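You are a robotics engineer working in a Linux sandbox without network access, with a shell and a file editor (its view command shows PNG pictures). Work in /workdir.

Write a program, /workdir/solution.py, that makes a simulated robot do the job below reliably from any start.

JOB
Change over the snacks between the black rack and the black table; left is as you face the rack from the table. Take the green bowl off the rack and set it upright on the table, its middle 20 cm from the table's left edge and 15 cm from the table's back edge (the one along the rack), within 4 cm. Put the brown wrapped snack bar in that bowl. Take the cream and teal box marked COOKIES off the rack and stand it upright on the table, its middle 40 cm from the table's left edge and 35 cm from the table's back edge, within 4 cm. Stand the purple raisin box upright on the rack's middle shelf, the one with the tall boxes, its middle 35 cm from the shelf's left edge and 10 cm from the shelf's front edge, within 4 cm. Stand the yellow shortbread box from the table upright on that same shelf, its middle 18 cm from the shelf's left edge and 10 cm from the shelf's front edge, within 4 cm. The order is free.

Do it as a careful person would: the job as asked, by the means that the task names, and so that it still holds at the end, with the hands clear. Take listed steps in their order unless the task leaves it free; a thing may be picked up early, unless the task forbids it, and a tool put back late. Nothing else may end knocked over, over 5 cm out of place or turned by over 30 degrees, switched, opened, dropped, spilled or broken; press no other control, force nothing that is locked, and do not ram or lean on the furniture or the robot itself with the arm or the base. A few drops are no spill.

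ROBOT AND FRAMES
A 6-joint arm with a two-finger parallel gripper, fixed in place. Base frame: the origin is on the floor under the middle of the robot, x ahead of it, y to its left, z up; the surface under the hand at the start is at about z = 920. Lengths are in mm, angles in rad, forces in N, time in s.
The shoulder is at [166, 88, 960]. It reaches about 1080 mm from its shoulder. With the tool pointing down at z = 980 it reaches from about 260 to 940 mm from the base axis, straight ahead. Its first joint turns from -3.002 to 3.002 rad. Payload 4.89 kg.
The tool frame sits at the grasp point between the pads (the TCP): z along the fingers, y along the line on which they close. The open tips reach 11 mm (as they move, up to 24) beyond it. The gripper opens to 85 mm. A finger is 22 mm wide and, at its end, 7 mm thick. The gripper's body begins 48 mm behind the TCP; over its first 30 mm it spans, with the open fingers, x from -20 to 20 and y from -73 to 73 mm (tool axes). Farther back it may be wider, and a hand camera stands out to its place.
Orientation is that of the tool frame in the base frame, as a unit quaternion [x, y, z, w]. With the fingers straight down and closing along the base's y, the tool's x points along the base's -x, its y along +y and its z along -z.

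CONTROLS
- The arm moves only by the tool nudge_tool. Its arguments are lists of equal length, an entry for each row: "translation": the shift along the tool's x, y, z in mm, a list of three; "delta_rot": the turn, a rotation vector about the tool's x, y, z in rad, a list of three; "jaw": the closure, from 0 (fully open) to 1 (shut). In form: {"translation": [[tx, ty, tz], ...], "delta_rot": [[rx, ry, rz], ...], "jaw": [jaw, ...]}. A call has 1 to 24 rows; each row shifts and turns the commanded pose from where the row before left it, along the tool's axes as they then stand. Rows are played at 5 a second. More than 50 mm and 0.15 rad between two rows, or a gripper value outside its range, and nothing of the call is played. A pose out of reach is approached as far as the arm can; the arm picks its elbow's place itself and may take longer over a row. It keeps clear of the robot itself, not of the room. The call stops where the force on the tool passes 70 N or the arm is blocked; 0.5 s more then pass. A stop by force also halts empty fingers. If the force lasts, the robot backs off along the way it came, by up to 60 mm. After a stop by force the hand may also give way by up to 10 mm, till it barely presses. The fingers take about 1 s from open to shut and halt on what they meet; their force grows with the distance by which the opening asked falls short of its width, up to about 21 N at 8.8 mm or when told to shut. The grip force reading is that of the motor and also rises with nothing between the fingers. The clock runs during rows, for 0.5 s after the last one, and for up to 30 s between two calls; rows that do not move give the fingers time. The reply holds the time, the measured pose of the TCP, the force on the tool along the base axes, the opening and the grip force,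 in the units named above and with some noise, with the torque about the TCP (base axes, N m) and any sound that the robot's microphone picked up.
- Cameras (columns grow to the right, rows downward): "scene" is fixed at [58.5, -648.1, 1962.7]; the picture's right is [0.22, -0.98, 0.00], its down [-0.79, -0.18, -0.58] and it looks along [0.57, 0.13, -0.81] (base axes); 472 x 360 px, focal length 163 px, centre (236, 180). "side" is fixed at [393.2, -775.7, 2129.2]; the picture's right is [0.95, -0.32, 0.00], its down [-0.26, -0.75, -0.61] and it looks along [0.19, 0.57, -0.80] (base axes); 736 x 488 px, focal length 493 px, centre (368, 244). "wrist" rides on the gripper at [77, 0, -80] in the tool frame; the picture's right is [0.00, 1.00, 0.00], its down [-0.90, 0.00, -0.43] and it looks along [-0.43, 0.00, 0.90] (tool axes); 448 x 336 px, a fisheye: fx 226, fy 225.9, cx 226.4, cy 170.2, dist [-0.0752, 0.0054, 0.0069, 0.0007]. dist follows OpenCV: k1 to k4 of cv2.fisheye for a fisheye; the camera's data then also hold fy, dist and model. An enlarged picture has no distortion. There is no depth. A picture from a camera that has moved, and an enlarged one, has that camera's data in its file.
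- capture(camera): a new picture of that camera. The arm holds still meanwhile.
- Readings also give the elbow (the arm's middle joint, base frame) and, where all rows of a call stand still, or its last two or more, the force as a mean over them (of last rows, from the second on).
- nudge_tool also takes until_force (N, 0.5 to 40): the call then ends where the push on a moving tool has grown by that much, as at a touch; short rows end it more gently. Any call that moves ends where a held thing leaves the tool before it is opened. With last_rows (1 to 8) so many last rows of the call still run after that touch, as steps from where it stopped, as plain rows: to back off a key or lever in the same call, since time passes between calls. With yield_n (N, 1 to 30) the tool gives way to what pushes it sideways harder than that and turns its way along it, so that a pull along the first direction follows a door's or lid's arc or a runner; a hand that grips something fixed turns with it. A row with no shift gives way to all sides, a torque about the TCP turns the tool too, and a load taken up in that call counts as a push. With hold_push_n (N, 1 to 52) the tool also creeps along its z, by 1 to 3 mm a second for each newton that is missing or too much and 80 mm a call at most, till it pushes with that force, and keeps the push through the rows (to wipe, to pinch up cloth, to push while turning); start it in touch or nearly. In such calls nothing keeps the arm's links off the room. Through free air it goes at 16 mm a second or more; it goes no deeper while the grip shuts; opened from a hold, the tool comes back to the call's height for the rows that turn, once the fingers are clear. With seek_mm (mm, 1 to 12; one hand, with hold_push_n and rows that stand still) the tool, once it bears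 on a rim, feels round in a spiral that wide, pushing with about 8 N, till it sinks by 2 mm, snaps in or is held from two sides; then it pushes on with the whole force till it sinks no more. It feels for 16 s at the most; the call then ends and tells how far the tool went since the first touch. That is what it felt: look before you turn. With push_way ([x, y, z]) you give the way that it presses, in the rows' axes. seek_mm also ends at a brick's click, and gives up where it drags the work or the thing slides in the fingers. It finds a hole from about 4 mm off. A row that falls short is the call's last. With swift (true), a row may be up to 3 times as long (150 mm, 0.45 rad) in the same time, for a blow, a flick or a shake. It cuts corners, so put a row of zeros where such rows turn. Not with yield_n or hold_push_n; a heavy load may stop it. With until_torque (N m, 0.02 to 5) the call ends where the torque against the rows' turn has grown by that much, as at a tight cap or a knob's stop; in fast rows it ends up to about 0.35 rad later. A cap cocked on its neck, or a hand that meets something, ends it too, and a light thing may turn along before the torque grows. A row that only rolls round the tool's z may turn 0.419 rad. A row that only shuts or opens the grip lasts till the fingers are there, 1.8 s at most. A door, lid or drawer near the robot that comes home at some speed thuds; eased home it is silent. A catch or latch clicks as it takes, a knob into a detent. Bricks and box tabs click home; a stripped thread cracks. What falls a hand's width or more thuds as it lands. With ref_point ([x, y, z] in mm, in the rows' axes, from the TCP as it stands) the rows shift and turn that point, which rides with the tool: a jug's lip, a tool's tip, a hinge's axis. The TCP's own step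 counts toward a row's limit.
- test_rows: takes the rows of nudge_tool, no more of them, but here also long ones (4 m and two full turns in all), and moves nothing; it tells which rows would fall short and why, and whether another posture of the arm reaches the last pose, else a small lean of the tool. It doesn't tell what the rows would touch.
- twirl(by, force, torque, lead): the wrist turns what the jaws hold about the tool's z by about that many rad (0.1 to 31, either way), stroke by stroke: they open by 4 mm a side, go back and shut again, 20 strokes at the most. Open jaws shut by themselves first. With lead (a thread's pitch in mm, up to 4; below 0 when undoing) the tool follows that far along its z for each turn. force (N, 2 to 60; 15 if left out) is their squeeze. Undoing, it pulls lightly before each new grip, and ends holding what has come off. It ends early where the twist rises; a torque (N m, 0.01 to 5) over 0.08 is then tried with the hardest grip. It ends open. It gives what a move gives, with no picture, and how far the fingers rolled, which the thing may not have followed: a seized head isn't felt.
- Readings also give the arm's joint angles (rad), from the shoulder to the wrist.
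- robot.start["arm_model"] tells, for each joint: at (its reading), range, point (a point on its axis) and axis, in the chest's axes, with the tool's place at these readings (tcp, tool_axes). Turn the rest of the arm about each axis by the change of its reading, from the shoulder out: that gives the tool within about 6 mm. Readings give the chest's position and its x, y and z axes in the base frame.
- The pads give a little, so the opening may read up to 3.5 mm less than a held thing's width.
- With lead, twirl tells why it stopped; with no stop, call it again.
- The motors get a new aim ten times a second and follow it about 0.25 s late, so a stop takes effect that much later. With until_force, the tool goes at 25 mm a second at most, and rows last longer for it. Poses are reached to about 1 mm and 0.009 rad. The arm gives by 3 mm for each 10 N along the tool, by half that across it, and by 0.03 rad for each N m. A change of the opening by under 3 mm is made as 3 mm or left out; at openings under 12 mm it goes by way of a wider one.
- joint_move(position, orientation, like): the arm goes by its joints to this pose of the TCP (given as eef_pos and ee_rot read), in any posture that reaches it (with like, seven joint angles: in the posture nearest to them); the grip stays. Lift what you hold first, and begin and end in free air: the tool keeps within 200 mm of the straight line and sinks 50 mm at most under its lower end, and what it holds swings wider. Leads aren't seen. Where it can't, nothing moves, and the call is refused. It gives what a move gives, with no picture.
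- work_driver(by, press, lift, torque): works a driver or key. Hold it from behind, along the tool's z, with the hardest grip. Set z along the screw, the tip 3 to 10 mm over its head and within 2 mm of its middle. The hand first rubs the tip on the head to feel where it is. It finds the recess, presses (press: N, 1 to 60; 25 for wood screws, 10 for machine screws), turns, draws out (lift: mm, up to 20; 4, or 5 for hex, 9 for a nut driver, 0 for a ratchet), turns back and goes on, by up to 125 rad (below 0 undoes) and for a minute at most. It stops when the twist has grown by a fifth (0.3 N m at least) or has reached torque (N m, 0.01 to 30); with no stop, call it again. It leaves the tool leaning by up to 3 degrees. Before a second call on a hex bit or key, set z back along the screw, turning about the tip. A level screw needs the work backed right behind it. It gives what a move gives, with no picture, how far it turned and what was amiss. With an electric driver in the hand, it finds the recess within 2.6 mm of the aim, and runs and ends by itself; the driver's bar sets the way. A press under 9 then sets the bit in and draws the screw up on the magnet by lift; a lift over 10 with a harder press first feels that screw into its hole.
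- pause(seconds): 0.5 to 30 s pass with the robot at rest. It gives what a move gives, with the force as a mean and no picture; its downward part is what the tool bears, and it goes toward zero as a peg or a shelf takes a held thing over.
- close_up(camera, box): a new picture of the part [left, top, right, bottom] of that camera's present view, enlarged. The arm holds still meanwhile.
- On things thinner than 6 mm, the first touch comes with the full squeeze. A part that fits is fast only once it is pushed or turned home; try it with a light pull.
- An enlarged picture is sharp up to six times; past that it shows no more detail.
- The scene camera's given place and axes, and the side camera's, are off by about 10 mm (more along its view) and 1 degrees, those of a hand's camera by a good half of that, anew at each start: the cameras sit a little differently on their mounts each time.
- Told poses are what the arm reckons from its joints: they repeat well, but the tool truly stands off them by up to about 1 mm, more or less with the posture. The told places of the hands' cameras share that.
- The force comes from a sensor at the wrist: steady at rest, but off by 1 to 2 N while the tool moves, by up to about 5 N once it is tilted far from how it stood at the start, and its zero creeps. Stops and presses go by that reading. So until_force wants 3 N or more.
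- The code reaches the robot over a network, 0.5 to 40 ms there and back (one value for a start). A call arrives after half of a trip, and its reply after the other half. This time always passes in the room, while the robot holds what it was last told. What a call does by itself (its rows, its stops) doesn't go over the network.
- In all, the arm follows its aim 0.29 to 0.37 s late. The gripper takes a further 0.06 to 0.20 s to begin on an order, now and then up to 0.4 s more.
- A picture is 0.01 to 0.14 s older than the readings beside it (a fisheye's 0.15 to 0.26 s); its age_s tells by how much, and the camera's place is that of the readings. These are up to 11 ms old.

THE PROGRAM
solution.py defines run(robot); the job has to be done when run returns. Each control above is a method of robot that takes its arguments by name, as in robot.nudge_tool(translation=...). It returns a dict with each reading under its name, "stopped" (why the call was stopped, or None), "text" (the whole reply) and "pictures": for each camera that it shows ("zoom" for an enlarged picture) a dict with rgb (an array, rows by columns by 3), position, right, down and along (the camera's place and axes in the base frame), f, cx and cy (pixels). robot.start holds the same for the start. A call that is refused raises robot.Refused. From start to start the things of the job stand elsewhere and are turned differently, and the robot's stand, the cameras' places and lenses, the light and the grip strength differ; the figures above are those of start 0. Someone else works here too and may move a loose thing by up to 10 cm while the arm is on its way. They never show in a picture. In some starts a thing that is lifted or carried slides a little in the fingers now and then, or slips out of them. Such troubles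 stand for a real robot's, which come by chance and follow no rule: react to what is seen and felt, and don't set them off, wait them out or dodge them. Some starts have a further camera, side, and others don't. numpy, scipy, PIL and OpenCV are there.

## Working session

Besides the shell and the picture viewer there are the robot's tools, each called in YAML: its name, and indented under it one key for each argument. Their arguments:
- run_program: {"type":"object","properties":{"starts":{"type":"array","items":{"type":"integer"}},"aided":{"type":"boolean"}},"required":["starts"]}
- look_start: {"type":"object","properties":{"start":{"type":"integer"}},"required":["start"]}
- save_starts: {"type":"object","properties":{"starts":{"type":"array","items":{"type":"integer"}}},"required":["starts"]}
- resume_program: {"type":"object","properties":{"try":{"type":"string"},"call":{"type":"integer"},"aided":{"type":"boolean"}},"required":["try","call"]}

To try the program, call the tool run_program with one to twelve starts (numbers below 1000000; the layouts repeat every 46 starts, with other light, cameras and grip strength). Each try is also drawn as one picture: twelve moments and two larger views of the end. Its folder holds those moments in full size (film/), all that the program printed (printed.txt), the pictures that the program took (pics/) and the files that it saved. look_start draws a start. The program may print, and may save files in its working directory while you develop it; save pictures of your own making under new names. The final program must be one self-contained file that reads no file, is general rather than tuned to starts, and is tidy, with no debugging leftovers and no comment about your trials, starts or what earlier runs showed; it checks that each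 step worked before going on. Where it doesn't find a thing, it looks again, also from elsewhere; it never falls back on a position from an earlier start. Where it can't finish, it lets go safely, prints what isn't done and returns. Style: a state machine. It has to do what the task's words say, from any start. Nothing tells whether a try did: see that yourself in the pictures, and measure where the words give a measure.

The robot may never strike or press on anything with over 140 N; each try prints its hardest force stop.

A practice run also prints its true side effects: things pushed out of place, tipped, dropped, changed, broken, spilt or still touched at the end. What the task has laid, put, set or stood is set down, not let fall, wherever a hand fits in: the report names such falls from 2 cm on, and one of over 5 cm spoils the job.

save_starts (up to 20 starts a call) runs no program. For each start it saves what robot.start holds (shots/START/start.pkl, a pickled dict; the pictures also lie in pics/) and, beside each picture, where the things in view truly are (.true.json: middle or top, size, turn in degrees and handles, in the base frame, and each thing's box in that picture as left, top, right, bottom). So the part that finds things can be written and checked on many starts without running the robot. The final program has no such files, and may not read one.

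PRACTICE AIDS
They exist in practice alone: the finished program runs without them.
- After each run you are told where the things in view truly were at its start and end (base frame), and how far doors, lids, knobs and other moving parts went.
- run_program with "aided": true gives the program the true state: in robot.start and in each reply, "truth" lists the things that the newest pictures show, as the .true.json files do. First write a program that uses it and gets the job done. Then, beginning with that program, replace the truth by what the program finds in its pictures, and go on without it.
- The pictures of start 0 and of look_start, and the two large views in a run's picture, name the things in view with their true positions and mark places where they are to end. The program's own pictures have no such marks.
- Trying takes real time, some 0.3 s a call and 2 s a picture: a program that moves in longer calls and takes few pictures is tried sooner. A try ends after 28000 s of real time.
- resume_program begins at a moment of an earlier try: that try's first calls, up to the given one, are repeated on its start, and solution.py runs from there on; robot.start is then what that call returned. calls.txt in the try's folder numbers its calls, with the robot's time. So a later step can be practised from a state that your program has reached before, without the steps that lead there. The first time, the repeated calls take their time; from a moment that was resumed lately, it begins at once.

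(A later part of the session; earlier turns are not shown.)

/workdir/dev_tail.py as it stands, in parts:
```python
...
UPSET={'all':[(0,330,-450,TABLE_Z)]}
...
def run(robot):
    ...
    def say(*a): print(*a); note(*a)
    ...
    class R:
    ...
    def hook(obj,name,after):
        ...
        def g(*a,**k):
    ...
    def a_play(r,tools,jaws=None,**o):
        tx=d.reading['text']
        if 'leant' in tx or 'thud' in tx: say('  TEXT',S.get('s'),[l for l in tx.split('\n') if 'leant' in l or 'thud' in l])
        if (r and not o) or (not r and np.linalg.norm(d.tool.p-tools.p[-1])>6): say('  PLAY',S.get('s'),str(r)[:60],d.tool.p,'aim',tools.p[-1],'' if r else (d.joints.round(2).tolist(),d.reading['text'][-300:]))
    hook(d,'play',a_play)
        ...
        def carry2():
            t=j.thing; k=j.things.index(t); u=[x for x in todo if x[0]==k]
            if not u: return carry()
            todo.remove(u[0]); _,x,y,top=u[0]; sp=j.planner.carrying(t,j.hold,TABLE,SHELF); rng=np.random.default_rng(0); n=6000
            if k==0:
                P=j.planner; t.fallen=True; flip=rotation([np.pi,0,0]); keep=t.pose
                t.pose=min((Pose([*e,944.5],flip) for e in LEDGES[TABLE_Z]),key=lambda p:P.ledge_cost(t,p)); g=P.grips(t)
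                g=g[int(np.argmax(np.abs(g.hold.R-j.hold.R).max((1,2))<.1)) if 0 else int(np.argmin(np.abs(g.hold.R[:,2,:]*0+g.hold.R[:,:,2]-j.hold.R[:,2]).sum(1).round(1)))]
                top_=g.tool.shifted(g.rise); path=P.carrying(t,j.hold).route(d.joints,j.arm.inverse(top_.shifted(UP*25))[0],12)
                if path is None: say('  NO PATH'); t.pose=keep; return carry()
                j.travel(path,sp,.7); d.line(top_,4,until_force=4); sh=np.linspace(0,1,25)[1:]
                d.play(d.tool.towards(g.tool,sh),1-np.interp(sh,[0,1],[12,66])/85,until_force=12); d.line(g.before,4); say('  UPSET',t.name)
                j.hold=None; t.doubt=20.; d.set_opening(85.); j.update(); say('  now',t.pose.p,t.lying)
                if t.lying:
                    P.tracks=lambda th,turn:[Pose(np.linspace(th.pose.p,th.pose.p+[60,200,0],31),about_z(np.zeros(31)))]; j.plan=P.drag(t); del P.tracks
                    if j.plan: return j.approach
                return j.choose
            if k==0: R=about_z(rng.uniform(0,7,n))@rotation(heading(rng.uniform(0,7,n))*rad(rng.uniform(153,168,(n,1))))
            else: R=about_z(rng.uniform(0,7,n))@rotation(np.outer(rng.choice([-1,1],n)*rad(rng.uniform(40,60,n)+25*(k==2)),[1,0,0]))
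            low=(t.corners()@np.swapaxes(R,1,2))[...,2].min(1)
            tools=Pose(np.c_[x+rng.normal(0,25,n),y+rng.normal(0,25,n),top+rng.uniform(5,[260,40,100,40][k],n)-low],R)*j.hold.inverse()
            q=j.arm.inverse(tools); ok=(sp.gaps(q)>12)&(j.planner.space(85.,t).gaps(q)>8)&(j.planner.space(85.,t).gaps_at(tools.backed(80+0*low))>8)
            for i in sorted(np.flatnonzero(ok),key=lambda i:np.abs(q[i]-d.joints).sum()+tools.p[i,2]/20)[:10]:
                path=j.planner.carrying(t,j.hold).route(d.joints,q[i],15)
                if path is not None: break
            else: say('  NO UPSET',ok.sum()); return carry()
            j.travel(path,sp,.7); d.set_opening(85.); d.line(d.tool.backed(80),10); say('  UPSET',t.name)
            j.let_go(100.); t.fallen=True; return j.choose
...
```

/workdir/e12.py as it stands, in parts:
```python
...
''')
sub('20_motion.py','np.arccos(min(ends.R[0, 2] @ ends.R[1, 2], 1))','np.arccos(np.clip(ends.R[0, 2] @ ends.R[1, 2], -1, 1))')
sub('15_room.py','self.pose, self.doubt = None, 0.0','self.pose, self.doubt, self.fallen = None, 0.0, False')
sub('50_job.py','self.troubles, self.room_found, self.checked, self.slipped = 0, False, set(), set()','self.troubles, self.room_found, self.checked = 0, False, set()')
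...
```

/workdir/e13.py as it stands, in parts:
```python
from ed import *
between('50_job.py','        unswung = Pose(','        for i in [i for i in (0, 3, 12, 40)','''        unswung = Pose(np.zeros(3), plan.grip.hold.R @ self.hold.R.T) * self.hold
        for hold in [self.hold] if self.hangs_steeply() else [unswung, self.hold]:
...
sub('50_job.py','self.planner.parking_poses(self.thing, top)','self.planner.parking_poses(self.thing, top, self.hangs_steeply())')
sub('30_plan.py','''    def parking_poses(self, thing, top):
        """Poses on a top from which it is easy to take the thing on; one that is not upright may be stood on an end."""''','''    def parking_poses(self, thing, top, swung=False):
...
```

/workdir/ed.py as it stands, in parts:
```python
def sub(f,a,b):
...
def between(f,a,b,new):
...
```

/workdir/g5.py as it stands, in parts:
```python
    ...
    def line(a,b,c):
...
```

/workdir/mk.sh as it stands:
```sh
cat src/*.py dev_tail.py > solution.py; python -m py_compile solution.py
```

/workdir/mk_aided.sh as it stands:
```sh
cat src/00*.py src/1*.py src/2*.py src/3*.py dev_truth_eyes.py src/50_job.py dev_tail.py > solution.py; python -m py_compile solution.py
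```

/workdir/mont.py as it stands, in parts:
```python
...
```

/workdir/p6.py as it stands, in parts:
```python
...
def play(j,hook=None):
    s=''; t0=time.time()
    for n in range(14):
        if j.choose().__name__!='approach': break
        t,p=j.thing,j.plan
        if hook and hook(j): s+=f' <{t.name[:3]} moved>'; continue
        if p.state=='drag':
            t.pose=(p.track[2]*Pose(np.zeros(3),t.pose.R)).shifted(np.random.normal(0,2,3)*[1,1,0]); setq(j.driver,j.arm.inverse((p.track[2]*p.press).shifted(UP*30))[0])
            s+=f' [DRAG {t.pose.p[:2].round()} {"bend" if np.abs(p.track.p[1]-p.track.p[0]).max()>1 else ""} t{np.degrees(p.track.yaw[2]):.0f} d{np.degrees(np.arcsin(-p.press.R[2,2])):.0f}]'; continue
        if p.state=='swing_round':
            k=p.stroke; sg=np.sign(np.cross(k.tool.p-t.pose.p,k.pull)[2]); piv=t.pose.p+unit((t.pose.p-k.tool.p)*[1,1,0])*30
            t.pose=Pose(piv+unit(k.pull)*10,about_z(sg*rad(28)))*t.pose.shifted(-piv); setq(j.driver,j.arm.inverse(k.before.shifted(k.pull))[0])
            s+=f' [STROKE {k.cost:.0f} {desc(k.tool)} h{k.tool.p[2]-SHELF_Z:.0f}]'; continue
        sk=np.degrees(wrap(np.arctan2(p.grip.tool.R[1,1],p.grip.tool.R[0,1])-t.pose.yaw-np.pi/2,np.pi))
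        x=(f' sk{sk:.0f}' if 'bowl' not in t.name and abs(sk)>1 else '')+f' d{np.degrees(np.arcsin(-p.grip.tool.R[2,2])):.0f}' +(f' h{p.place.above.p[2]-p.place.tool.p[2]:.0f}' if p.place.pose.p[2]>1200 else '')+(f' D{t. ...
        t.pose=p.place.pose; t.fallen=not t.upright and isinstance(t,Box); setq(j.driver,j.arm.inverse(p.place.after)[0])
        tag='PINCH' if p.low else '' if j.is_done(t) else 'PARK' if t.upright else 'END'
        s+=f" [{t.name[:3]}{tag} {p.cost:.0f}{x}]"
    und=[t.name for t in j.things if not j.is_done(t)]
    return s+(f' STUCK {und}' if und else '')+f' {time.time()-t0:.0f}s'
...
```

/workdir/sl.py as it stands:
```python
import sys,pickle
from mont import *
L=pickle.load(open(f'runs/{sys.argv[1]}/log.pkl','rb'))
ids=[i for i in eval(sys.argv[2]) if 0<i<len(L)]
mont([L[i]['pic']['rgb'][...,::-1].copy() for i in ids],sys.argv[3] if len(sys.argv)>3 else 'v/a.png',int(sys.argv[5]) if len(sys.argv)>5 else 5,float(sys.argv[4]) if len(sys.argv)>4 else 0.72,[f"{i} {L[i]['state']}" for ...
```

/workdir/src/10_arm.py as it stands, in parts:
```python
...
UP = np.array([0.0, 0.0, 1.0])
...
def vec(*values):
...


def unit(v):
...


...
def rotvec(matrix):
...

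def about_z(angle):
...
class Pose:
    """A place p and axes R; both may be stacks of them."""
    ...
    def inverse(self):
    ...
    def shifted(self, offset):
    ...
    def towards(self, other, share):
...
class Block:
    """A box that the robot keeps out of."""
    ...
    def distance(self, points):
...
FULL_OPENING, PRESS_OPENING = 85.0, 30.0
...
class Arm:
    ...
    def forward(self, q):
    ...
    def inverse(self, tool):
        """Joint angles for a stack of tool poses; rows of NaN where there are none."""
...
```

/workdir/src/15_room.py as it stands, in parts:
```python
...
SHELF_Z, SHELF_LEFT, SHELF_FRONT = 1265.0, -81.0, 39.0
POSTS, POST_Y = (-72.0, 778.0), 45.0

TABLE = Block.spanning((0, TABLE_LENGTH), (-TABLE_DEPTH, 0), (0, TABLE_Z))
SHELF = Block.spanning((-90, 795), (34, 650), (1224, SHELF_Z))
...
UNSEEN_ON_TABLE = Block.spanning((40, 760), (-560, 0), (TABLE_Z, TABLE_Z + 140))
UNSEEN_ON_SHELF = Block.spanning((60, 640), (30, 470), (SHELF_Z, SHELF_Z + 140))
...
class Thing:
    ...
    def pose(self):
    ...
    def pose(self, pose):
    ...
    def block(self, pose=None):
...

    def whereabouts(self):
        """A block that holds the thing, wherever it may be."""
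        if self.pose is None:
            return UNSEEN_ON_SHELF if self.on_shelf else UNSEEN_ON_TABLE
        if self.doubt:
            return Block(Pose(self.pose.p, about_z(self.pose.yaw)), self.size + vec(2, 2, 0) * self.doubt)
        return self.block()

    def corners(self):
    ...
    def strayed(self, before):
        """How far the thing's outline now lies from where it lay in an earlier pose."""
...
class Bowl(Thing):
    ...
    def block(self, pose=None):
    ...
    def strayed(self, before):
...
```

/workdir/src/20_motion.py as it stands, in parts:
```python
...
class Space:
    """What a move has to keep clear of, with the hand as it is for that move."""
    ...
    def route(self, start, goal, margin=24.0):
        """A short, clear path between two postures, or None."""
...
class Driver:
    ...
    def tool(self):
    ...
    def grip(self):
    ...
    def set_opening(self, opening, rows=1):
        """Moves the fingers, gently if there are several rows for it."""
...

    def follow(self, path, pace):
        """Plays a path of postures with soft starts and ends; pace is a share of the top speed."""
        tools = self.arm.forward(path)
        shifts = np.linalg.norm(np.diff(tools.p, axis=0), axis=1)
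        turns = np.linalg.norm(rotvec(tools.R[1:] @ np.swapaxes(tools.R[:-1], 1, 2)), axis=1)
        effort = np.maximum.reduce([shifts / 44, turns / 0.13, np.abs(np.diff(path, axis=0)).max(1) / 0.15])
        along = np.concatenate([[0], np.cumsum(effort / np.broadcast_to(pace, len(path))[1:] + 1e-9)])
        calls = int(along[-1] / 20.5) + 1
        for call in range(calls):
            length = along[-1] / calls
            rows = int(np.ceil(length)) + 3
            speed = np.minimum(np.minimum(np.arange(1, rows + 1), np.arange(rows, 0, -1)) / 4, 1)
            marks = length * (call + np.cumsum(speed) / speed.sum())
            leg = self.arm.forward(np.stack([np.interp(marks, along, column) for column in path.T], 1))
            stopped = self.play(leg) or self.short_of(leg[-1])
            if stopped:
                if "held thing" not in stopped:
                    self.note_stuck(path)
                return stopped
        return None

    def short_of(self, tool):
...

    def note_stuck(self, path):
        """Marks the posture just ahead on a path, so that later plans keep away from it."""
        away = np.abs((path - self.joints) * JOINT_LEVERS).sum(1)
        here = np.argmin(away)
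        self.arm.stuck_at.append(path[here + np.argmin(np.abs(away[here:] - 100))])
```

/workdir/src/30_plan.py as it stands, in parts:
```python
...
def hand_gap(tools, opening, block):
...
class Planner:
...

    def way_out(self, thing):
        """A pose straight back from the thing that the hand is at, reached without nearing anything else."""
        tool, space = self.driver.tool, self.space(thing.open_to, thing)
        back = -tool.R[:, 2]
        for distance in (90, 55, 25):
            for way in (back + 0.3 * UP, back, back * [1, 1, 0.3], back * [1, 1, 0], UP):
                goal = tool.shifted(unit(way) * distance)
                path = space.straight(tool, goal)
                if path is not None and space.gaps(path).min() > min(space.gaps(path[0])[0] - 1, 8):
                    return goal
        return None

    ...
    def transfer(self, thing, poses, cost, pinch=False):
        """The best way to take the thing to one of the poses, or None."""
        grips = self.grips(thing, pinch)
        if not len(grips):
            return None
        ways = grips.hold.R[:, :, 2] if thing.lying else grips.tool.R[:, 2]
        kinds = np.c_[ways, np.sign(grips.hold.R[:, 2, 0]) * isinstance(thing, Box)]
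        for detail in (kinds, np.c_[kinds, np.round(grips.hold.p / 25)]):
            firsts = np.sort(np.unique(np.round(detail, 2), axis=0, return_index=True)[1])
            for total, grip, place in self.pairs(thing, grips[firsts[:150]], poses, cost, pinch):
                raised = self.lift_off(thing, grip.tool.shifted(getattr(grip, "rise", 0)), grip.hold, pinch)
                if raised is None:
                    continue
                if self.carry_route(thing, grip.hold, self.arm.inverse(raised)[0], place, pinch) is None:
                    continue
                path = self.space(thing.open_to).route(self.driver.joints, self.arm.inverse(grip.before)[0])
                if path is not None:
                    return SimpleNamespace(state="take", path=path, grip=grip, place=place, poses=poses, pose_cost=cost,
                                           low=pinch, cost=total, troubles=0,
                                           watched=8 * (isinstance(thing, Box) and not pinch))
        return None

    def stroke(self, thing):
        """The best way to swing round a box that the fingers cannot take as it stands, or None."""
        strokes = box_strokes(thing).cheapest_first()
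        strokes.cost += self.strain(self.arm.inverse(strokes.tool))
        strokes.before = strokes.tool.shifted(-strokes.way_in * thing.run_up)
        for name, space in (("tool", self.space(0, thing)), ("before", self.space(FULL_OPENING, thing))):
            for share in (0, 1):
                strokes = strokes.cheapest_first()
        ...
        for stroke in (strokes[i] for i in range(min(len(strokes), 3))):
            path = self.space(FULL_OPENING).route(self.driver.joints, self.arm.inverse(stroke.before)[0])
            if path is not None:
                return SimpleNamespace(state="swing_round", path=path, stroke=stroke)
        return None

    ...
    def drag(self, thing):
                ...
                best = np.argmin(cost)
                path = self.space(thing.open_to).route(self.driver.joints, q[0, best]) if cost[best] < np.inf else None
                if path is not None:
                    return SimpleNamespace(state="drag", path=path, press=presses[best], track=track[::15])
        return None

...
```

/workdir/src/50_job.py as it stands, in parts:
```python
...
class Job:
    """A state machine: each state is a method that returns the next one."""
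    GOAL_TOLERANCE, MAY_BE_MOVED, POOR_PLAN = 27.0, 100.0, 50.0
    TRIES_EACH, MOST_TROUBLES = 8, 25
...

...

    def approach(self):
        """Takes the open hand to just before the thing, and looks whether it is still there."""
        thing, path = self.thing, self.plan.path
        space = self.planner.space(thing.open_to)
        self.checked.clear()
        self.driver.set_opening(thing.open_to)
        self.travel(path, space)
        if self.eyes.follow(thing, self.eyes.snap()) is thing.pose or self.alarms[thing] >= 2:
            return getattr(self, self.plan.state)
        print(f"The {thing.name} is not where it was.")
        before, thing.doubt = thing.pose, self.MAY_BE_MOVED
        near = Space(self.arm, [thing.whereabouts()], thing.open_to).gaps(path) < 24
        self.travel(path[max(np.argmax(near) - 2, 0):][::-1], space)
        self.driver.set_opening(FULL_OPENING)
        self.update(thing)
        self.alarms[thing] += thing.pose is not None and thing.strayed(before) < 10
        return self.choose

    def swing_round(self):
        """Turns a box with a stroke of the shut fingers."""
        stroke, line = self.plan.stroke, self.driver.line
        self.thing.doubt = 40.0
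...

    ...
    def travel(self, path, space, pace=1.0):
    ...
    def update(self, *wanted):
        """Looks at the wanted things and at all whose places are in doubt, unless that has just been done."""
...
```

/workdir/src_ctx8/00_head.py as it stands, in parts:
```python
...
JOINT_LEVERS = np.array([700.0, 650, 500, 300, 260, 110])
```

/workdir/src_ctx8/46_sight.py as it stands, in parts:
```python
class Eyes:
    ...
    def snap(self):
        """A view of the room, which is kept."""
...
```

```bash
cd /workdir && python - <<'E'
from ed import *
sub('15_room.py','''    def whereabouts(self):
        """A block that holds the thing, wherever it may be."""
        if self.pose is None:
            return UNSEEN_ON_SHELF if self.on_shelf else UNSEEN_ON_TABLE
        if self.doubt:
            return Block(Pose(self.pose.p, about_z(self.pose.yaw)), self.size + vec(2, 2, 0) * self.doubt)
        return self.block()
''','''    def leeway(self, distance):
        """A block that holds the thing even if it is moved by a distance."""
        axes = about_z(self.pose.yaw)
        return type(self.block())(Pose(self.pose.p, axes), np.abs(axes.T @ self.pose.R) @ self.size + vec(2, 2, 0) * distance)

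    def whereabouts(self):
        """A block that holds the thing, wherever it may be."""
        if self.pose is None:
            return UNSEEN_ON_SHELF if self.on_shelf else UNSEEN_ON_TABLE
        return self.leeway(self.doubt) if self.doubt else self.block()
''')
sub('15_room.py','''        return type(self.block())(Pose(self.pose.p, axes), np.abs(axes.T @ self.pose.R) @ self.size + vec(2, 2, 0) * distance)
''','''        return Block(Pose(self.pose.p, axes), np.abs(axes.T @ self.pose.R) @ self.size + vec(2, 2, 0) * distance)
''')
sub('15_room.py','''POSTS, POST_Y = (-72.0, 778.0), 45.0
''','''POSTS, POST_Y = (-72.0, 778.0), 45.0
MAY_BE_MOVED = 100.0
''')
s=open('src/50_job.py').read().replace('self.MAY_BE_MOVED','MAY_BE_MOVED').replace("GOAL_TOLERANCE, MAY_BE_MOVED, POOR_PLAN = 27.0, 100.0, 50.0","GOAL_TOLERANCE, POOR_PLAN = 27.0, 50.0"); open('src/50_job.py','w').write(s)
sub('30_plan.py','''    def way_out(self, thing):''','''    def way_to(self, thing, before):
        """A path to a stand-off from which the hand can feel its way straight to a pose by a thing, or None.

        Where there is room, the path keeps clear of the thing wherever someone may move it meanwhile.
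        """
        opening, joints = thing.open_to, self.driver.joints
        space, leeway = self.space(opening), thing.leeway(MAY_BE_MOVED)
        back = -unit(before.R[:, 2] * [1, 1, 0])
        for way in (UP, UP + back, back):
            tools = before.towards(before.shifted(way * 130), np.linspace(0, 1, 27))
            q = self.arm.inverse(tools)
            gaps = np.minimum.accumulate(space.gaps(q))
            clear = (gaps > min(gaps[0] - 1, 14)) & (hand_gap(tools, opening, leeway) > 6)
            if clear.any():
                path = Space(self.arm, space.blocks + [leeway], opening).route(joints, q[np.argmax(clear)])
                if path is not None:
                    return path
        return space.route(joints, self.arm.inverse(before)[0])

    def way_out(self, thing):''')
sub('30_plan.py','''                path = self.space(thing.open_to).route(self.driver.joints, self.arm.inverse(grip.before)[0])
                if path is not None:
                    return SimpleNamespace(state="take", path=path, grip=grip, place=place, poses=poses, pose_cost=cost,
                                           low=pinch, cost=total, troubles=0,
''','''                path = self.way_to(thing, grip.before)
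                if path is not None:
                    return SimpleNamespace(state="take", path=path, before=grip.before, grip=grip, place=place,
                                           poses=poses, pose_cost=cost, low=pinch, cost=total, troubles=0,
''')
sub('30_plan.py','''            path = self.space(FULL_OPENING).route(self.driver.joints, self.arm.inverse(stroke.before)[0])
            if path is not None:
                return SimpleNamespace(state="swing_round", path=path, stroke=stroke)
''','''            path = self.way_to(thing, stroke.before)
            if path is not None:
                return SimpleNamespace(state="swing_round", path=path, before=stroke.before, stroke=stroke)
''')
sub('30_plan.py','''                path = self.space(thing.open_to).route(self.driver.joints, q[0, best]) if cost[best] < np.inf else None
                if path is not None:
                    return SimpleNamespace(state="drag", path=path, press=presses[best], track=track[::15])
''','''                path = self.way_to(thing, tools[0][best]) if cost[best] < np.inf else None
                if path is not None:
                    return SimpleNamespace(state="drag", path=path, before=tools[0][best], press=presses[best],
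                                           track=track[::15])
''')
sub('50_job.py','''        """Takes the open hand to just before the thing, and looks whether it is still there."""''','''        """Takes the open hand to just before the thing, the last stretch by feel, and looks whether it is still there."""''')
sub('50_job.py','''        if self.eyes.follow(thing, self.eyes.snap()) is thing.pose or self.alarms[thing] >= 2:
            return getattr(self, self.plan.state)
        print(f"The {thing.name} is not where it was.")
        before, thing.doubt = thing.pose, MAY_BE_MOVED
''','''        touched = self.driver.line(self.plan.before, 3, until_force=5)
        if not touched and (self.eyes.follow(thing, self.eyes.snap()) is thing.pose or self.alarms[thing] >= 2):
            return getattr(self, self.plan.state)
        print(f"The {thing.name} is not where it was.")
        before, thing.doubt = thing.pose, MAY_BE_MOVED
        self.driver.line(self.arm.forward(path[-1]), 8)
''')
s=open('p6.py').read()
s=s.replace("        if hook and hook(j)","        o=j.arm.forward(p.path[-1]).p-p.before.p; lw=Space(j.arm,[t.leeway(100)],t.open_to); lw.arm=copy(j.arm); lw.arm.own_blocks=[]; gl=lw.gaps(p.path); s+=f' ^{o[2]:.0f}'+(f'<{np.hypot(*o[:2]):.0f}' if np.hypot(*o[:2])>1 else '')+(f'!{gl.min():.0f}/{gl[0]:.0f}/{gl[-1]:.0f}' if gl.min()<0 else '')\n        if hook and hook(j)")
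s=s.replace("; j.update","; j.update")
open('p6.py','w').write(s)
E
(timeout 570 python p6.py 'range(0,46,2)' > p6a.txt 2>&1 &) ; timeout 570 python p6.py 'range(1,46,2)' > p6b.txt 2>&1; sleep 10; cat p6a.txt p6b.txt | sed -E 's/ (sk|d|h|D)-?[0-9]+//g' | sort -n | cut -c1-200
```

```text
0: ^0 [gre 14] ^0!-69/60/-54 [coo 36] ^25!-18/-18/9 [sho 33] ^45 [rai 12] ^0 [sna 6] 10s
1: ^15<15 [gre 43] ^85<85 [cooPINCH 71] ^65!-56/-56/7 [coo 33] ^25 [sho 33] ^0 [sna 6] ^0!-22/-22/28 [raiPARK 47] ^25 [rai 20] 15s
2: ^-0 [gre 20] ^0!-55/-36/-51 [coo 36] ^50 [rai 10] ^0 [sna 6] ^0 [shoPARK 43] ^0 [sho 40] 11s
3: ^0 [gre 20] ^65 [coo 31] ^25 [sho 31] ^50 [rai 10] ^0 [sna 6] 4s
4: ^15<15 [gre 38] ^90<90 [cooPINCH 87] ^65!-55/-53/7 [coo 33] ^0 [sho 49] ^30 [rai 23] ^0 [sna 27] 8s
5: ^10 [gre 33] ^0!-56/28/-51 [coo 35] ^25 [sho 33] ^50 [rai 15] ^0 [sna 6] 3s
6: ^15<15 [gre 43] ^65!-16/-16/7 [coo 30] ^30 [sho 41] ^30 [rai 14] ^0 [sna 6] 4s
7: ^0 [gre 20] ^65 [coo 30] ^0 [sho 43] ^30 [rai 13] ^0 [sna 6] 4s
8: ^0 [gre 14] ^50 [coo 34] ^30 [rai 14] ^0 [sna 8] ^0 [shoPARK 44] ^-0 [sho 42] 12s
9: ^-0 [gre 20] ^-0!-69/60/-51 [coo 70] ^25 [sho 42] ^35 [rai 39] ^0 [sna 33] 12s
10: ^15<15 [gre 43] ^75<75 [STROKE 87 az57 dip18 cam-0.0] ^55<55!-31/-30/9 [coo 44] ^25 [sho 30] ^40 [rai 12] ^0 [sna 28] 7s
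11: ^0 [gre 19] ^50<50 [coo 34] ^-0 [sho 40] ^50 [rai 10] ^0 [sna 9] 4s
12: ^15 [gre 37] ^0<115 [cooPINCH 59] ^65!-57/-57/7 [coo 31] ^40!-50/-50/7 [rai 11] ^0 [sna 15] ^0 [shoPARK 42] ^0 [sho 42] 15s
13: ^-0 [gre 14] ^65<65 [coo 33] ^50!-6/-6/7 [rai 9] ^-0 [sna 19] ^0 [shoPARK 44] ^0 [sho 39] 9s
14: ^10<10 [gre 28] ^0!-51/60/-51 [coo 34] ^25!-18/-18/9 [sho 31] ^35 [rai 22] ^0 [sna 8] 5s
15: ^10 [gre 33] ^0<80!-30/-30/10 [coo 37] ^25 [sho 33] ^50 [rai 13] ^0 [sna 8] 4s
16: ^-0 [gre 16] ^65 [coo 62] ^30 [rai 17] ^0 [sna 6] ^0 [shoPARK 47] ^0 [sho 42] 38s
17: ^5 [gre 23] ^85<85!-18/-18/7 [cooPINCH 77] ^65!-55/-55/7 [coo 30] ^25 [sho 30] ^40 [rai 12] ^0 [sna 6] 8s
18: ^0 [gre 18] ^0<95 [cooPINCH 96] ^65!-45/-44/7 [coo 30] ^-0!-16/10/-16 [sho 31] ^50 [rai 10] ^0 [sna 7] 9s
19: ^-0 [gre 20] ^50 [coo 34] ^50!-18/-18/7 [rai 10] ^0 [sna 9] ^0 [shoPARK 45] ^0 [sho 42] 11s
20: ^0 [gre 14] ^65 [coo 30] ^25 [sho 31] ^0 [sna 8] ^0 [raiPARK 31] ^30 [rai 15] 11s
21: ^0 [gre 20] ^0<115 [cooPINCH 61] ^65!-57/-57/7 [coo 30] ^25 [sho 33] ^30 [rai 22] ^0 [sna 6] 9s
22: ^-0 [gre 20] ^0<105 [cooPINCH 57] ^65!-58/-57/7 [coo 31] ^25 [sho 31] ^30 [rai 15] ^0 [sna 21] 9s
23: ^-0 [gre 19] ^0<65 [coo 35] ^25 [sho 31] ^50 [rai 17] ^0 [sna 8] 4s
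24: ^5 [gre 22] ^55<55 [coo 34] ^50 [rai 10] ^-0 [sho 42] ^-0 [sna 14] 4s
25: ^-0 [gre 20] ^-0!-55/60/-51 [coo 36] ^25 [sho 31] ^50 [rai 11] ^0 [sna 30] 5s
26: ^15<15 [gre 38] ^65<65 [coo 34] ^25 [sho 31] ^30 [rai 13] ^0 [sna 6] 5s
27: ^15<15 [gre 44] ^-0<110 [STROKE 31 az15 dip25 cam-0.0] ^0<65!-31/-31/8 [coo 33] ^25!-13/-13/9 [sho 31] ^30 [rai 17] ^0 [sna 6] 22s
28: ^5 [gre 22] ^65!-41/-40/7 [coo 30] ^25 [sho 30] ^30 [rai 31] ^-0 [sna 6] 4s
29: ^10<10 [gre 28] ^-0!-62/-23/-51 [coo 35] ^50 [rai 9] ^0 [sna 7] ^0 [shoPARK 43] ^0 [sho 42] 9s
30: ^5 [gre 24] ^0<80 [coo 36] ^25 [sho 31] ^50 [rai 10] ^0 [sna 7] 5s
31: ^-0 [gre 20] ^65!-8/-8/7 [coo 32] ^35 [sho 39] ^40 [rai 23] ^0 [sna 6] 4s
32: ^-0 [gre 20] ^0!-51/60/-51 [coo 37] ^25 [sho 31] ^40 [rai 11] ^0 [sna 7] 11s
33: ^-0 [gre 20] ^65 [coo 30] ^25 [sho 31] ^30 [rai 22] ^0 [sna 7] 4s
34: ^5 [gre 24] ^65!-3/-3/7 [coo 30] ^25 [sho 30] ^50 [rai 21] ^0 [sna 6] 6s
35: ^10<10 [gre 31] ^65<65 [coo 47] ^25 [sho 33] ^40 [rai 22] ^0 [sna 14] 6s
36: ^5 [gre 22] ^100 [cooPINCH 123] ^65!-51/-51/7 [coo 31] ^25 [sho 31] ^50 [rai 10] ^0 [sna 55] 11s
37: ^-0 [gre 20] ^0<100 [coo 62] ^0 [sho 48] ^30 [rai 15] ^0 [sna 33] 13s
38: ^10<10 [gre 33] ^65 [coo 30] ^25 [sho 31] ^50 [rai 10] ^0 [sna 15] 4s
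39: ^-0 [gre 20] ^95<95 [cooPINCH 70] ^65!-56/-55/7 [coo 31] ^25 [sho 30] ^30 [rai 11] ^0 [sna 7] 10s
41: ^15<15 [gre 39] ^50 [coo 33] ^25 [sho 31] ^50 [rai 10] ^0 [sna 9] 5s
43: ^15<15 [gre 38] ^0<90 [cooPINCH 64] ^65!-56/-56/7 [coo 31] ^25 [sho 31] ^30 [rai 38] ^0 [sna 8] 13s
45: ^15 [gre 43] ^65 [coo 30] ^25 [sho 31] ^15 [rai 48] ^0 [sna 7] 5s
```

```bash
cd /workdir && tail -4 p6a.txt | cut -c1-200; python - <<'E'
from ed import *
between('30_plan.py','    def way_to(self, thing, before):','    def way_out(self, thing):','''    def way_to(self, thing, before):
        """A path to a pose by a thing, or None.

        Where there is room, it keeps clear of the thing wherever someone may move it, but for a straight last stretch.
        """
        opening, joints = thing.open_to, self.driver.joints
        space, leeway = self.space(opening), thing.leeway(MAY_BE_MOVED)
        back = -unit(before.R[:, 2] * [1, 1, 0])
        for way in (UP, UP + back, back):
            tools = before.towards(before.shifted(way * 130), np.linspace(0, 1, 27))
            q = self.arm.inverse(tools)
            gaps = np.minimum.accumulate(space.gaps(q))
            clear = np.flatnonzero((gaps > min(gaps[0] - 1, 14)) & (hand_gap(tools, opening, leeway) > 6))
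            path = Space(self.arm, space.blocks + [leeway], opening).route(joints, q[clear[0]]) if len(clear) else None
            if path is not None:
                return np.concatenate([path, q[clear[0]::-1]])
        return space.route(joints, self.arm.inverse(before)[0])

''')
sub('30_plan.py','''path=path, before=grip.before, grip=grip, place=place,
                                           poses=poses, pose_cost=cost, low=pinch, cost=total, troubles=0,
''','''path=path, grip=grip, place=place, poses=poses, pose_cost=cost,
                                           low=pinch, cost=total, troubles=0,
''')
sub('30_plan.py','path=path, before=stroke.before, stroke=stroke','path=path, stroke=stroke')
sub('30_plan.py','''path=path, before=tools[0][best], press=presses[best],
                                           track=track[::15])''','path=path, press=presses[best], track=track[::15])')
between('50_job.py','    def approach(self):','    def swing_round(self):','''    def approach(self):
        """Takes the open hand to just before the thing, the last stretch by feel, and looks whether it is still there."""
        thing, path, driver = self.thing, self.plan.path, self.driver
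        space, gaps = self.planner.space(thing.open_to), self.planner.leeway_gaps(thing, path)
        last_clear = np.flatnonzero(gaps > 5).max(initial=0)
        self.checked.clear()
        driver.set_opening(thing.open_to)
        self.travel(path[:last_clear + 1], space)
        touched = driver.follow(path[last_clear:], 0.08, until_force=5)
        if not touched and (self.eyes.follow(thing, self.eyes.snap()) is thing.pose or self.alarms[thing] >= 2):
            return getattr(self, self.plan.state)
        print(f"The {thing.name} is not where it was.")
        before, thing.doubt = thing.pose, MAY_BE_MOVED
        self.travel(path[np.flatnonzero(gaps > 26).max(initial=0):driver.place_on(path) + 1][::-1], space)
        driver.set_opening(FULL_OPENING)
        self.update(thing)
        self.alarms[thing] += thing.pose is not None and thing.strayed(before) < 10
        return self.choose

''')
sub('50_job.py','''        space, gaps = self.planner.space(thing.open_to), self.planner.leeway_gaps(thing, path)
''','''        space = self.planner.space(thing.open_to)
        gaps = hand_gap(self.arm.forward(path), thing.open_to, thing.leeway(MAY_BE_MOVED))
''')
sub('20_motion.py','''    def follow(self, path, pace):
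        """Plays a path of postures with soft starts and ends; pace is a share of the top speed."""
        tools = self.arm.forward(path)
''','''    def follow(self, path, pace, **feel):
        """Plays a path of postures with soft starts and ends; pace is a share of the top speed."""
        if len(path) < 2:
            return None
        tools = self.arm.forward(path)
''')
sub('20_motion.py','''            stopped = self.play(leg) or self.short_of(leg[-1])
            if stopped:
                if "held thing" not in stopped:
''','''            stopped = self.play(leg, **feel) or self.short_of(leg[-1])
            if stopped:
                if not feel and "held thing" not in stopped:
''')
between('20_motion.py','    def note_stuck(self, path):','        self.arm.stuck_at.append','''    def place_on(self, path):
        """The index of the posture on a path that the arm is nearest to."""
        return np.argmin(np.abs((path - self.joints) * JOINT_LEVERS).sum(1))

    def note_stuck(self, path):
        """Marks the posture just ahead on a path, so that later plans keep away from it."""
        ahead = path[self.place_on(path):]
        away = np.abs((ahead - self.joints) * JOINT_LEVERS).sum(1)
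''')
sub('20_motion.py','self.arm.stuck_at.append(path[here + np.argmin(np.abs(away[here:] - 100))])','self.arm.stuck_at.append(ahead[np.argmin(np.abs(away - 100))])')
import re
s=open('p6.py').read()
s=re.sub(r"(?m)^        o=j.arm.forward.*$","        T=j.arm.forward(p.path); gl=hand_gap(T,t.open_to,t.leeway(100)); lc=np.flatnonzero(gl>5).max(initial=0); s+=f' ^{np.linalg.norm(np.diff(T.p[lc:],axis=0),axis=1).sum():.0f}'+(f'r{np.linalg.norm(rotvec(T.R[lc]@T.R[-1].T)):.1f}' if np.abs(T.R[lc]-T.R[-1]).max()>.05 else '')",s)
open('p6.py','w').write(s)
E
python p6.py '[0,2,5,9,14,25,29,32,18,40,42,44]' | sed -E 's/ (sk|h|D)-?[0-9]+//g' | cut -c1-200; tail -8 src/20_motion.py
```

```text
38: ^10<10 [gre 33 d48] ^65 [coo 30 d15 D50] ^25 [sho 31 d30 h52 D40] ^50 [rai 10 d15 h52 D50] ^0 [sna 15 d75] 4s
40: ^-0 [gre 20 d62] ^50 [coo 34 d30 D40] ^35 [sho 33 d21 h52 D40] ^30 [rai 48 sk24 d24 h52 D40] ^0 [sna 8 d90] 15s
42: ^10 [gre 29 d52] ^0<105 [cooPINCH 56 sk-33 d22 h10 D79] ^65!-58/-57/7 [coo 31 d15 D50] ^25 [sho 31 d30 h52 D40] ^40 [rai 23 sk8 d24 h52 D50] ^0 [sna 6 d90] 11s
44: ^10 [gre 28 d52] ^65<65 [coo 33 sk-8 d15 D50] ^25 [sho 33 sk-8 d30 h52 D40] ^30 [rai 26 sk8 d27 h52 D40] ^0 [sna 6 d90] 7s
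0: ^0 [gre 14 d62] ^276r0.2 [coo 36 d27] ^25 [sho 33 d30] ^45 [rai 12 d21] ^0 [sna 6 d90] 14s
2: ^0 [gre 20 d62] ^209r0.3 [coo 36 d27] ^50 [rai 10 d15] ^0 [sna 6 d90] ^0 [shoPARK 43 d65] ^0 [sho 40 d50] 16s
5: ^10 [gre 33 d48] ^315r0.4 [coo 35 d27] ^25 [sho 33 d30] ^50 [rai 15 d15] ^0 [sna 6 d90] 4s
9: ^0 [gre 20 d62] ^268r0.4 [coo 70 d27] ^25 [sho 42 d30] ^35 [rai 39 d30] ^0 [sna 33 d75] 18s
14: ^7 [gre 28 d52] ^308r0.8 [coo 34 d27] ^25 [sho 31 d30] ^35 [rai 22 d30] ^0 [sna 8 d90] 8s
25: ^0 [gre 20 d62] ^237r0.8 [coo 36 d27] ^25 [sho 31 d30] ^50 [rai 11 d15] ^0 [sna 30 d75] 7s
29: ^7 [gre 28 d52] ^201r0.7 [coo 35 d27] ^50 [rai 9 d15] ^0 [sna 7 d90] ^0 [shoPARK 43 d65] ^0 [sho 42 d50] 12s
32: ^0 [gre 20 d62] ^235r0.2 [coo 37 d27] ^25 [sho 31 d30] ^40 [rai 11 d24] ^0 [sna 7 d90] 12s
18: ^0 [gre 18 d62] ^95 [cooPINCH 96 d22] ^65 [coo 30 d15] ^89r0.2 [sho 31 d30] ^50 [rai 10 d15] ^0 [sna 7 d90] 11s
40: ^0 [gre 20 d62] ^50 [coo 34 d30] ^35 [sho 33 d21] ^30 [rai 48 d24] ^0 [sna 8 d90] 13s
42: ^5 [gre 29 d52] ^105 [cooPINCH 56 d22] ^65 [coo 31 d15] ^25 [sho 31 d30] ^40 [rai 23 d24] ^0 [sna 6 d90] 12s
44: ^5 [gre 28 d52] ^92 [coo 33 d15] ^25 [sho 33 d30] ^25 [rai 26 d27] ^0 [sna 6 d90] 5s
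        """The index of the posture on a path that the arm is nearest to."""
        return np.argmin(np.abs((path - self.joints) * JOINT_LEVERS).sum(1))

    def note_stuck(self, path):
        """Marks the posture just ahead on a path, so that later plans keep away from it."""
        ahead = path[self.place_on(path):]
        away = np.abs((ahead - self.joints) * JOINT_LEVERS).sum(1)
        self.arm.stuck_at.append(ahead[np.argmin(np.abs(away - 100))])
```

```bash
cd /workdir && python - <<'E'
s=open('dev_tail.py').read()
s=s.replace("d.line(g.before,4); say('  UPSET',t.name)","d.line(g.before,4); d.set_opening(0); c=Pose(t.pose.p+UP*0-g.way_in*120,g.tool.R); d.line(c,4); d.line(c.shifted(g.way_in*85),3,until_force=12); d.line(c.shifted(-g.way_in*30),5); say('  UPSET',t.name)")
open('dev_tail.py','w').write(s)
E
sh mk.sh
```

```text
(no output)
```

run_program:
  starts: [6,34,12]
  aided: true

```text
start 6: the program ran to its end; ended at 866 s after 368 calls; force stops 0; side effects: green bowl was dropped, not set down; bowl was let fall 83 cm into its place; picture: runs/066_start6/film.png
truly, at the start (base frame, mm): bowl middle [963.0, 114.0, 1290.0], turned -79.0 degrees; black table top [815.0, -694.0, 920.0], turned -45.0 degrees; cookie box middle [1001.0, -144.0, 1327.0], turned 19.0 degrees; raisin box middle [501.0, -254.0, 987.0], turned -9.0 degrees; rack's box shelf top [1083.0, 118.0, 1265.0], turned -45.0 degrees; shortbread box middle [828.0, -415.0, 957.0], turned 58.0 degrees; snack bar middle [771.0, -174.0, 931.0], turned 55.0 degrees
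truly, at the end (base frame, mm): bowl middle [7.0, -837.0, 25.0], turned -156.0 degrees; black table top [815.0, -694.0, 920.0], turned -45.0 degrees; cookie box middle [894.0, 7.0, 1327.0], turned 25.0 degrees; raisin box middle [501.0, -254.0, 987.0], turned -9.0 degrees; shortbread box middle [828.0, -415.0, 957.0], turned 58.0 degrees; snack bar middle [771.0, -174.0, 931.0], turned 55.0 degrees
truly, parts that move: left table drawer slides from 0 (shut) to 330 (open) mm: 0 at the start, 0 to 0 on the way, 0 at the end
  search 12 green bowl 2 merit 1.35 [ 272.  256. 1290.] yaw 0 tilt 0 err [-63.6  18.1   0. ]
  PLAY lift None [ 120.9 -937.2  948.5] aim [ 122.1 -960.8  944.5] ([-2.02, 1.46, 0.04, -0.12, 1.18, 1.56], "of reach, approached as far as the arm can: row 8 (row 8: joint 3 at its end (1 is at the shoulder); short by 4.0 mm and 0.0 rad)\njoints allow a turn about the tool's z of: [1.396, -4.538]\nchest position: [0.1, 0.3, 959.8]\nchest axes: [[1.0, 0.0, -0.0001], [0.0, 1.0, -0.0003], [0.0001, 0.0003, 1.0]]")
  UPSET green bowl
  TEXT lift ['heard: thud']
  PLAY lift None [ 122.  -942.2  943.8] aim [ 120.9 -937.2  948.5] ([-2.02, 1.44, 0.04, -0.06, 1.18, 1.58], ".09]\nopening: 84.8\ngrasp_force: 0.1\njoint angles: [-2.023, 1.442, 0.0, 0.044, -0.065, 1.183, 1.583]\nelbow: [-117.9, -382.1, 1014.9]\njoints allow a turn about the tool's z of: [1.396, -4.538]\nchest position: [0.0, 0.0, 959.8]\nchest axes: [[1.0, 0.0, 0.0], [0.0, 1.0, 0.0], [0.0, 0.0, 1.0]]\nheard: thud")
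  search 17 green bowl 2 merit 0.42 None None err None
  search 19 green bowl 2 merit 0.26 None None err None
  search 22 green bowl 3 merit 0.62 None None err None
  search 25 green bowl 3 merit 0.61 None None err None
  search 28 green bowl 3 merit 0.63 None None err None
carry: 'NoneType' object has no attribute 'p'
  search 36 green bowl 3 merit 0.47 None None err None
  search 39 green bowl 3 merit 0.63 None None err None
  search 42 green bowl 3 merit 0.48 None None err None
  search 50 green bowl 3 merit 0.51 None None err None
  search 53 green bowl 3 merit 0.61 None None err None
  search 56 green bowl 3 merit 0.46 None None err None
  search 64 green bowl 3 merit 0.53 None None err None
  search 67 green bowl 3 merit 0.65 None None err None
  search 70 green bowl 3 merit 0.48 None None err None
  search 78 green bowl 3 merit 0.53 None None err None
  search 81 green bowl 3 merit 0.61 None None err None
  search 84 green bowl 3 merit 0.47 None None err None
Not done: green bowl, cookie box, shortbread box, raisin box, snack bar
t 866 real 757 pics 93 room [ 4.5 -1.1 -0.1]

start 34: the program ran to its end; ended at 718 s after 301 calls; force stops 0; side effects: none; picture: runs/066_start34/film.png
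truly, at the start (base frame, mm): bowl middle [862.0, 38.0, 1290.0], turned 105.0 degrees; black table top [780.0, -729.0, 920.0], turned -45.0 degrees; cookie box middle [966.0, -179.0, 1327.0], turned 19.0 degrees; raisin box middle [441.0, -316.0, 987.0], turned -60.0 degrees; rack's box shelf top [1048.0, 83.0, 1265.0], turned -45.0 degrees; shortbread box middle [757.0, -473.0, 957.0], turned 45.0 degrees; snack bar middle [737.0, -220.0, 931.0], turned 29.0 degrees
truly, at the end (base frame, mm): bowl middle [587.0, -155.0, 945.0], turned 167.0 degrees; black table top [780.0, -729.0, 920.0], turned -45.0 degrees; cookie box middle [586.0, -443.0, 982.0], turned 34.0 degrees; raisin box middle [838.0, -4.0, 1332.0], turned 15.0 degrees; rack's box shelf top [1048.0, 83.0, 1265.0], turned -45.0 degrees; shortbread box middle [720.0, 118.0, 1302.0], turned 85.0 degrees; snack bar middle [579.0, -154.0, 959.0], turned 0.0 degrees; mug middle [861.0, -126.0, 1614.0], turned -98.0 degrees; bowl middle [982.0, -232.0, 1602.0], turned -45.0 degrees
truly, parts that move: left table drawer slides from 0 (shut) to 330 (open) mm: 0 at the start, 0 to 0 on the way, 0 at the end
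  UPSET green bowl
  now [ 308.8 -771.7  944.5] True
  PLAY drag None [ 338.3 -672.1  975.1] aim [ 338.8 -671.7  992.8] ([-1.39, 0.46, 1.43, 1.89, 1.57, -0.6], "[0.02, 0.04, 0.0]\nopening: 30.4\ngrasp_force: 0.1\njoint angles: [-1.388, 0.463, 0.0, 1.426, 1.888, 1.573, -0.599]\nelbow: [101.8, -185.0, 1340.1]\njoints allow a turn about the tool's z of: [3.665, -2.443]\nchest position: [0.0, 0.0, 960.0]\nchest axes: [[1.0, 0.0, 0.0], [0.0, 1.0, 0.0], [0.0, 0.0, 1.0]]")
  PLAY drag None [ 369.6 -571.   943.7] aim [ 368.8 -571.7  992.8] ([-1.23, 0.48, 1.48, 1.96, 1.57, -0.44], "[0.06, -0.05, 0.0]\nopening: 30.4\ngrasp_force: 0.1\njoint angles: [-1.23, 0.483, 0.0, 1.482, 1.963, 1.571, -0.442]\nelbow: [133.0, -183.9, 1335.9]\njoints allow a turn about the tool's z of: [3.491, -2.618]\nchest position: [0.0, 0.0, 960.0]\nchest axes: [[1.0, 0.0, 0.0], [0.0, 1.0, 0.0], [0.0, 0.0, 1.0]]")
  DRAG green bowl [ 311.1 -769.3  944.5] [[311.0, -769.0, 944.0], [311.0, -769.0, 944.0], [280.0, -811.0, 944.0]] 0.0 [ 0.  0. -1.]
All done.
t 718 real 569 pics 65 room [ 3.5 -0.1  0.1]

start 12: the program ran to its end; ended at 877 s after 370 calls; force stops 0; side effects: green bowl tipped; green bowl on the floor; green bowl was dropped, not set down; picture: runs/066_start12/film.png
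truly, at the start (base frame, mm): bowl middle [879.0, 18.0, 1290.0], turned -93.0 degrees; black table top [744.0, -765.0, 920.0], turned -45.0 degrees; cookie box middle [948.0, -208.0, 1327.0], turned -112.0 degrees; raisin box middle [433.0, -386.0, 987.0], turned -94.0 degrees; shortbread box middle [681.0, -571.0, 957.0], turned -100.0 degrees; snack bar middle [879.0, -412.0, 931.0], turned -21.0 degrees
truly, at the end (base frame, mm): bowl middle [-295.0, -659.0, 25.0], turned 169.0 degrees; black table top [744.0, -765.0, 920.0], turned -45.0 degrees; cookie box middle [825.0, -65.0, 1327.0], turned -155.0 degrees; raisin box middle [433.0, -386.0, 987.0], turned -94.0 degrees; shortbread box middle [681.0, -571.0, 957.0], turned -100.0 degrees; snack bar middle [879.0, -412.0, 931.0], turned -21.0 degrees; kettle corn box middle [1081.0, -326.0, 1345.0], turned 41.0 degrees
truly, parts that move: left table drawer slides from 0 (shut) to 330 (open) mm: 0 at the start, 0 to 0 on the way, 0 at the end
  UPSET green bowl
  TEXT lift ['heard: thud']
  PLAY lift None [ 161.6 -935.4  943. ] aim [ 160.6 -927.5  947.5] ([-2.15, 1.44, 0.02, -0.03, 0.74, 1.62], "5]\nopening: 85.0\ngrasp_force: 0.1\njoint angles: [-2.147, 1.445, 0.0, 0.019, -0.033, 0.738, 1.625]\nelbow: [-164.0, -357.9, 1013.0]\njoints allow a turn about the tool's z of: [1.396, -4.538]\nchest position: [-0.1, -0.1, 959.9]\nchest axes: [[1.0, 0.0, 0.0], [0.0, 1.0, 0.0], [0.0, 0.0, 1.0]]\nheard: thud")
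  search 15 green bowl 2 merit 0.24 None None err None
  search 17 green bowl 2 merit 0.27 None None err None
  search 20 green bowl 3 merit 0.53 None None err None
  search 23 green bowl 3 merit 0.76 None None err None
  search 26 green bowl 3 merit 0.50 None None err None
carry: 'NoneType' object has no attribute 'p'
  search 32 green bowl 3 merit 0.55 None None err None
  search 35 green bowl 3 merit 0.49 None None err None
  search 38 green bowl 3 merit 0.54 None None err None
  search 46 green bowl 3 merit 0.54 None None err None
  search 49 green bowl 3 merit 0.51 None None err None
  search 52 green bowl 3 merit 0.49 None None err None
  search 60 green bowl 3 merit 0.52 None None err None
  search 63 green bowl 3 merit 0.50 None None err None
  search 66 green bowl 3 merit 0.57 None None err None
  search 74 green bowl 3 merit 0.53 None None err None
  search 77 green bowl 3 merit 0.50 None None err None
  search 80 green bowl 3 merit 0.53 None None err None
Not done: green bowl, cookie box, shortbread box, raisin box, snack bar
t 877 real 752 pics 89 room [1.5 0.5 0.1]
```

```bash
cd /workdir && grep -E "bowl|took|drag" runs/066_start34/notes.txt | cut -c1-130 | head -18; python sl.py 066_start34 'range(14,26)' v/a.png 0.6 4
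```

```text
[77]   search 10 green bowl 3 merit 1.87 [ 256.  187. 1290.] yaw 0 tilt 0 err [ 0.2 -0.9  0. ]
[103]   search 12 green bowl 2 merit 1.90 [ 252.  183. 1290.] yaw 0 tilt 0 err [1.5 4.1 0. ]
[103] PLAN green bowl az85 dip55 cam-0.0 cost11 lowFalse to [ 200. -150.  944.]
[114]   follow 13 green bowl same err [1.5 4.1 0. ]
[119] took 4.0 19.6 give 0.43
[164]   UPSET green bowl
[185]   search 15 green bowl 2 merit 1.99 [ 309. -772.  944.] yaw 0 tilt 180 err [-0.3 -0.8  0. ]
[196]   follow 16 green bowl same err [-0.3 -0.8  0. ]
[207]   PLAY drag None [ 338.3 -672.1  975.1] aim [ 338.8 -671.7  992.8] ([-1.39, 0.46, 1.43, 1.89, 1.57, -0.6], "[0.02, 0.04, 0.0
[211]   PLAY drag None [ 369.6 -571.   943.7] aim [ 368.8 -571.7  992.8] ([-1.23, 0.48, 1.48, 1.96, 1.57, -0.44], "[0.06, -0.05, 0
[227]   search 18 green bowl 2 merit 2.00 [ 310. -770.  944.] yaw 0 tilt 180 err [-0.8 -2.3  0. ]
[243]   search 20 green bowl 2 merit 2.03 [ 311. -769.  944.] yaw 0 tilt 180 err [ 0.2 -1.9  0. ]
[243]   DRAG green bowl [ 311.1 -769.3  944.5] [[311.0, -769.0, 944.0], [311.0, -769.0, 944.0], [280.0, -811.0, 944.0]] 0.0 [ 0.  
[253]   follow 21 green bowl same err [ 0.2 -1.9  0. ]
[278]   search 23 green bowl 2 merit 2.02 [ 280. -808.  944.] yaw 0 tilt 180 err [-0.8 -0.9  0. ]
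[278] PLAN green bowl az51 dip-0 cam-0.0 cost0 lowFalse to [ 200. -150.  944.]
[296]   follow 24 green bowl same err [-0.8 -0.9  0. ]
[307] took 2.8 18.5 give 0.43
```

View /workdir/v/a.png

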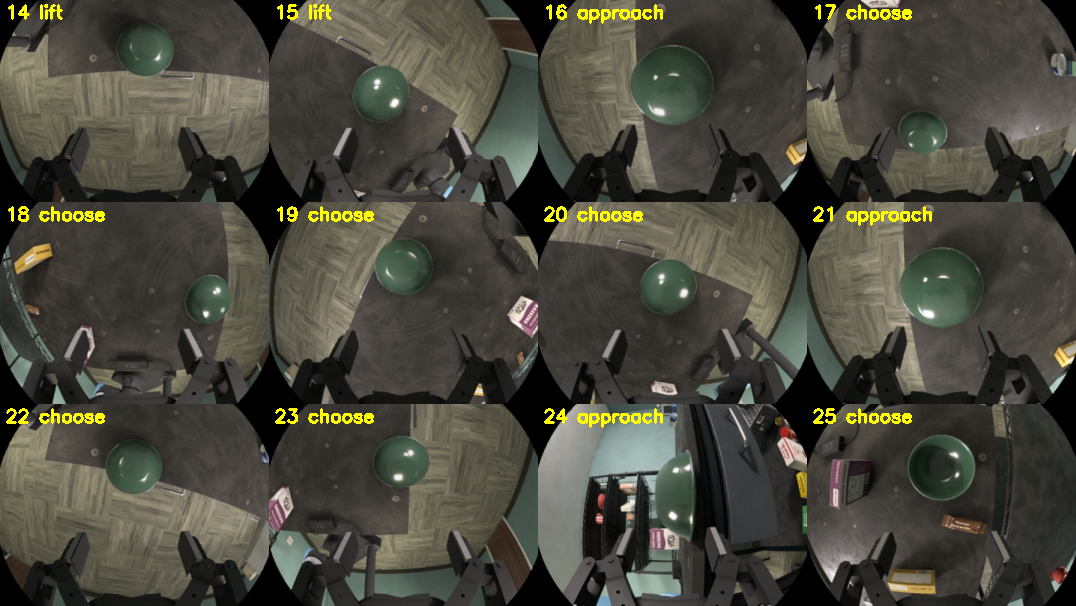

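```bash
cd /workdir && sed -i "s/^UPSET=.*/UPSET={}/" dev_tail.py && sed -i "s/if (r and not o) or (not r and np.linalg.norm(d.tool.p-tools.p\[-1\])>6): say('  PLAY',S.get('s'),str(r)\[:60\],d.tool.p,'aim',tools.p\[-1\],'' if r else (d.joints.round(2).tolist(),d.reading\['text'\]\[-300:\]))/if (r and (not o or S.get('s')=='approach')) or (not r and np.linalg.norm(d.tool.p-tools.p[-1])>6): say('  PLAY',S.get('s'),str(r)[:60],d.tool.p,'aim',tools.p[-1],d.force)/" dev_tail.py && grep -n "PLAY" dev_tail.py | cut -c1-220 && sh mk.sh && cp -r src src_ctx10
```

```text
89:        if (r and (not o or S.get('s')=='approach')) or (not r and np.linalg.norm(d.tool.p-tools.p[-1])>6): say('  PLAY',S.get('s'),str(r)[:60],d.tool.p,'aim',tools.p[-1],d.force)
```

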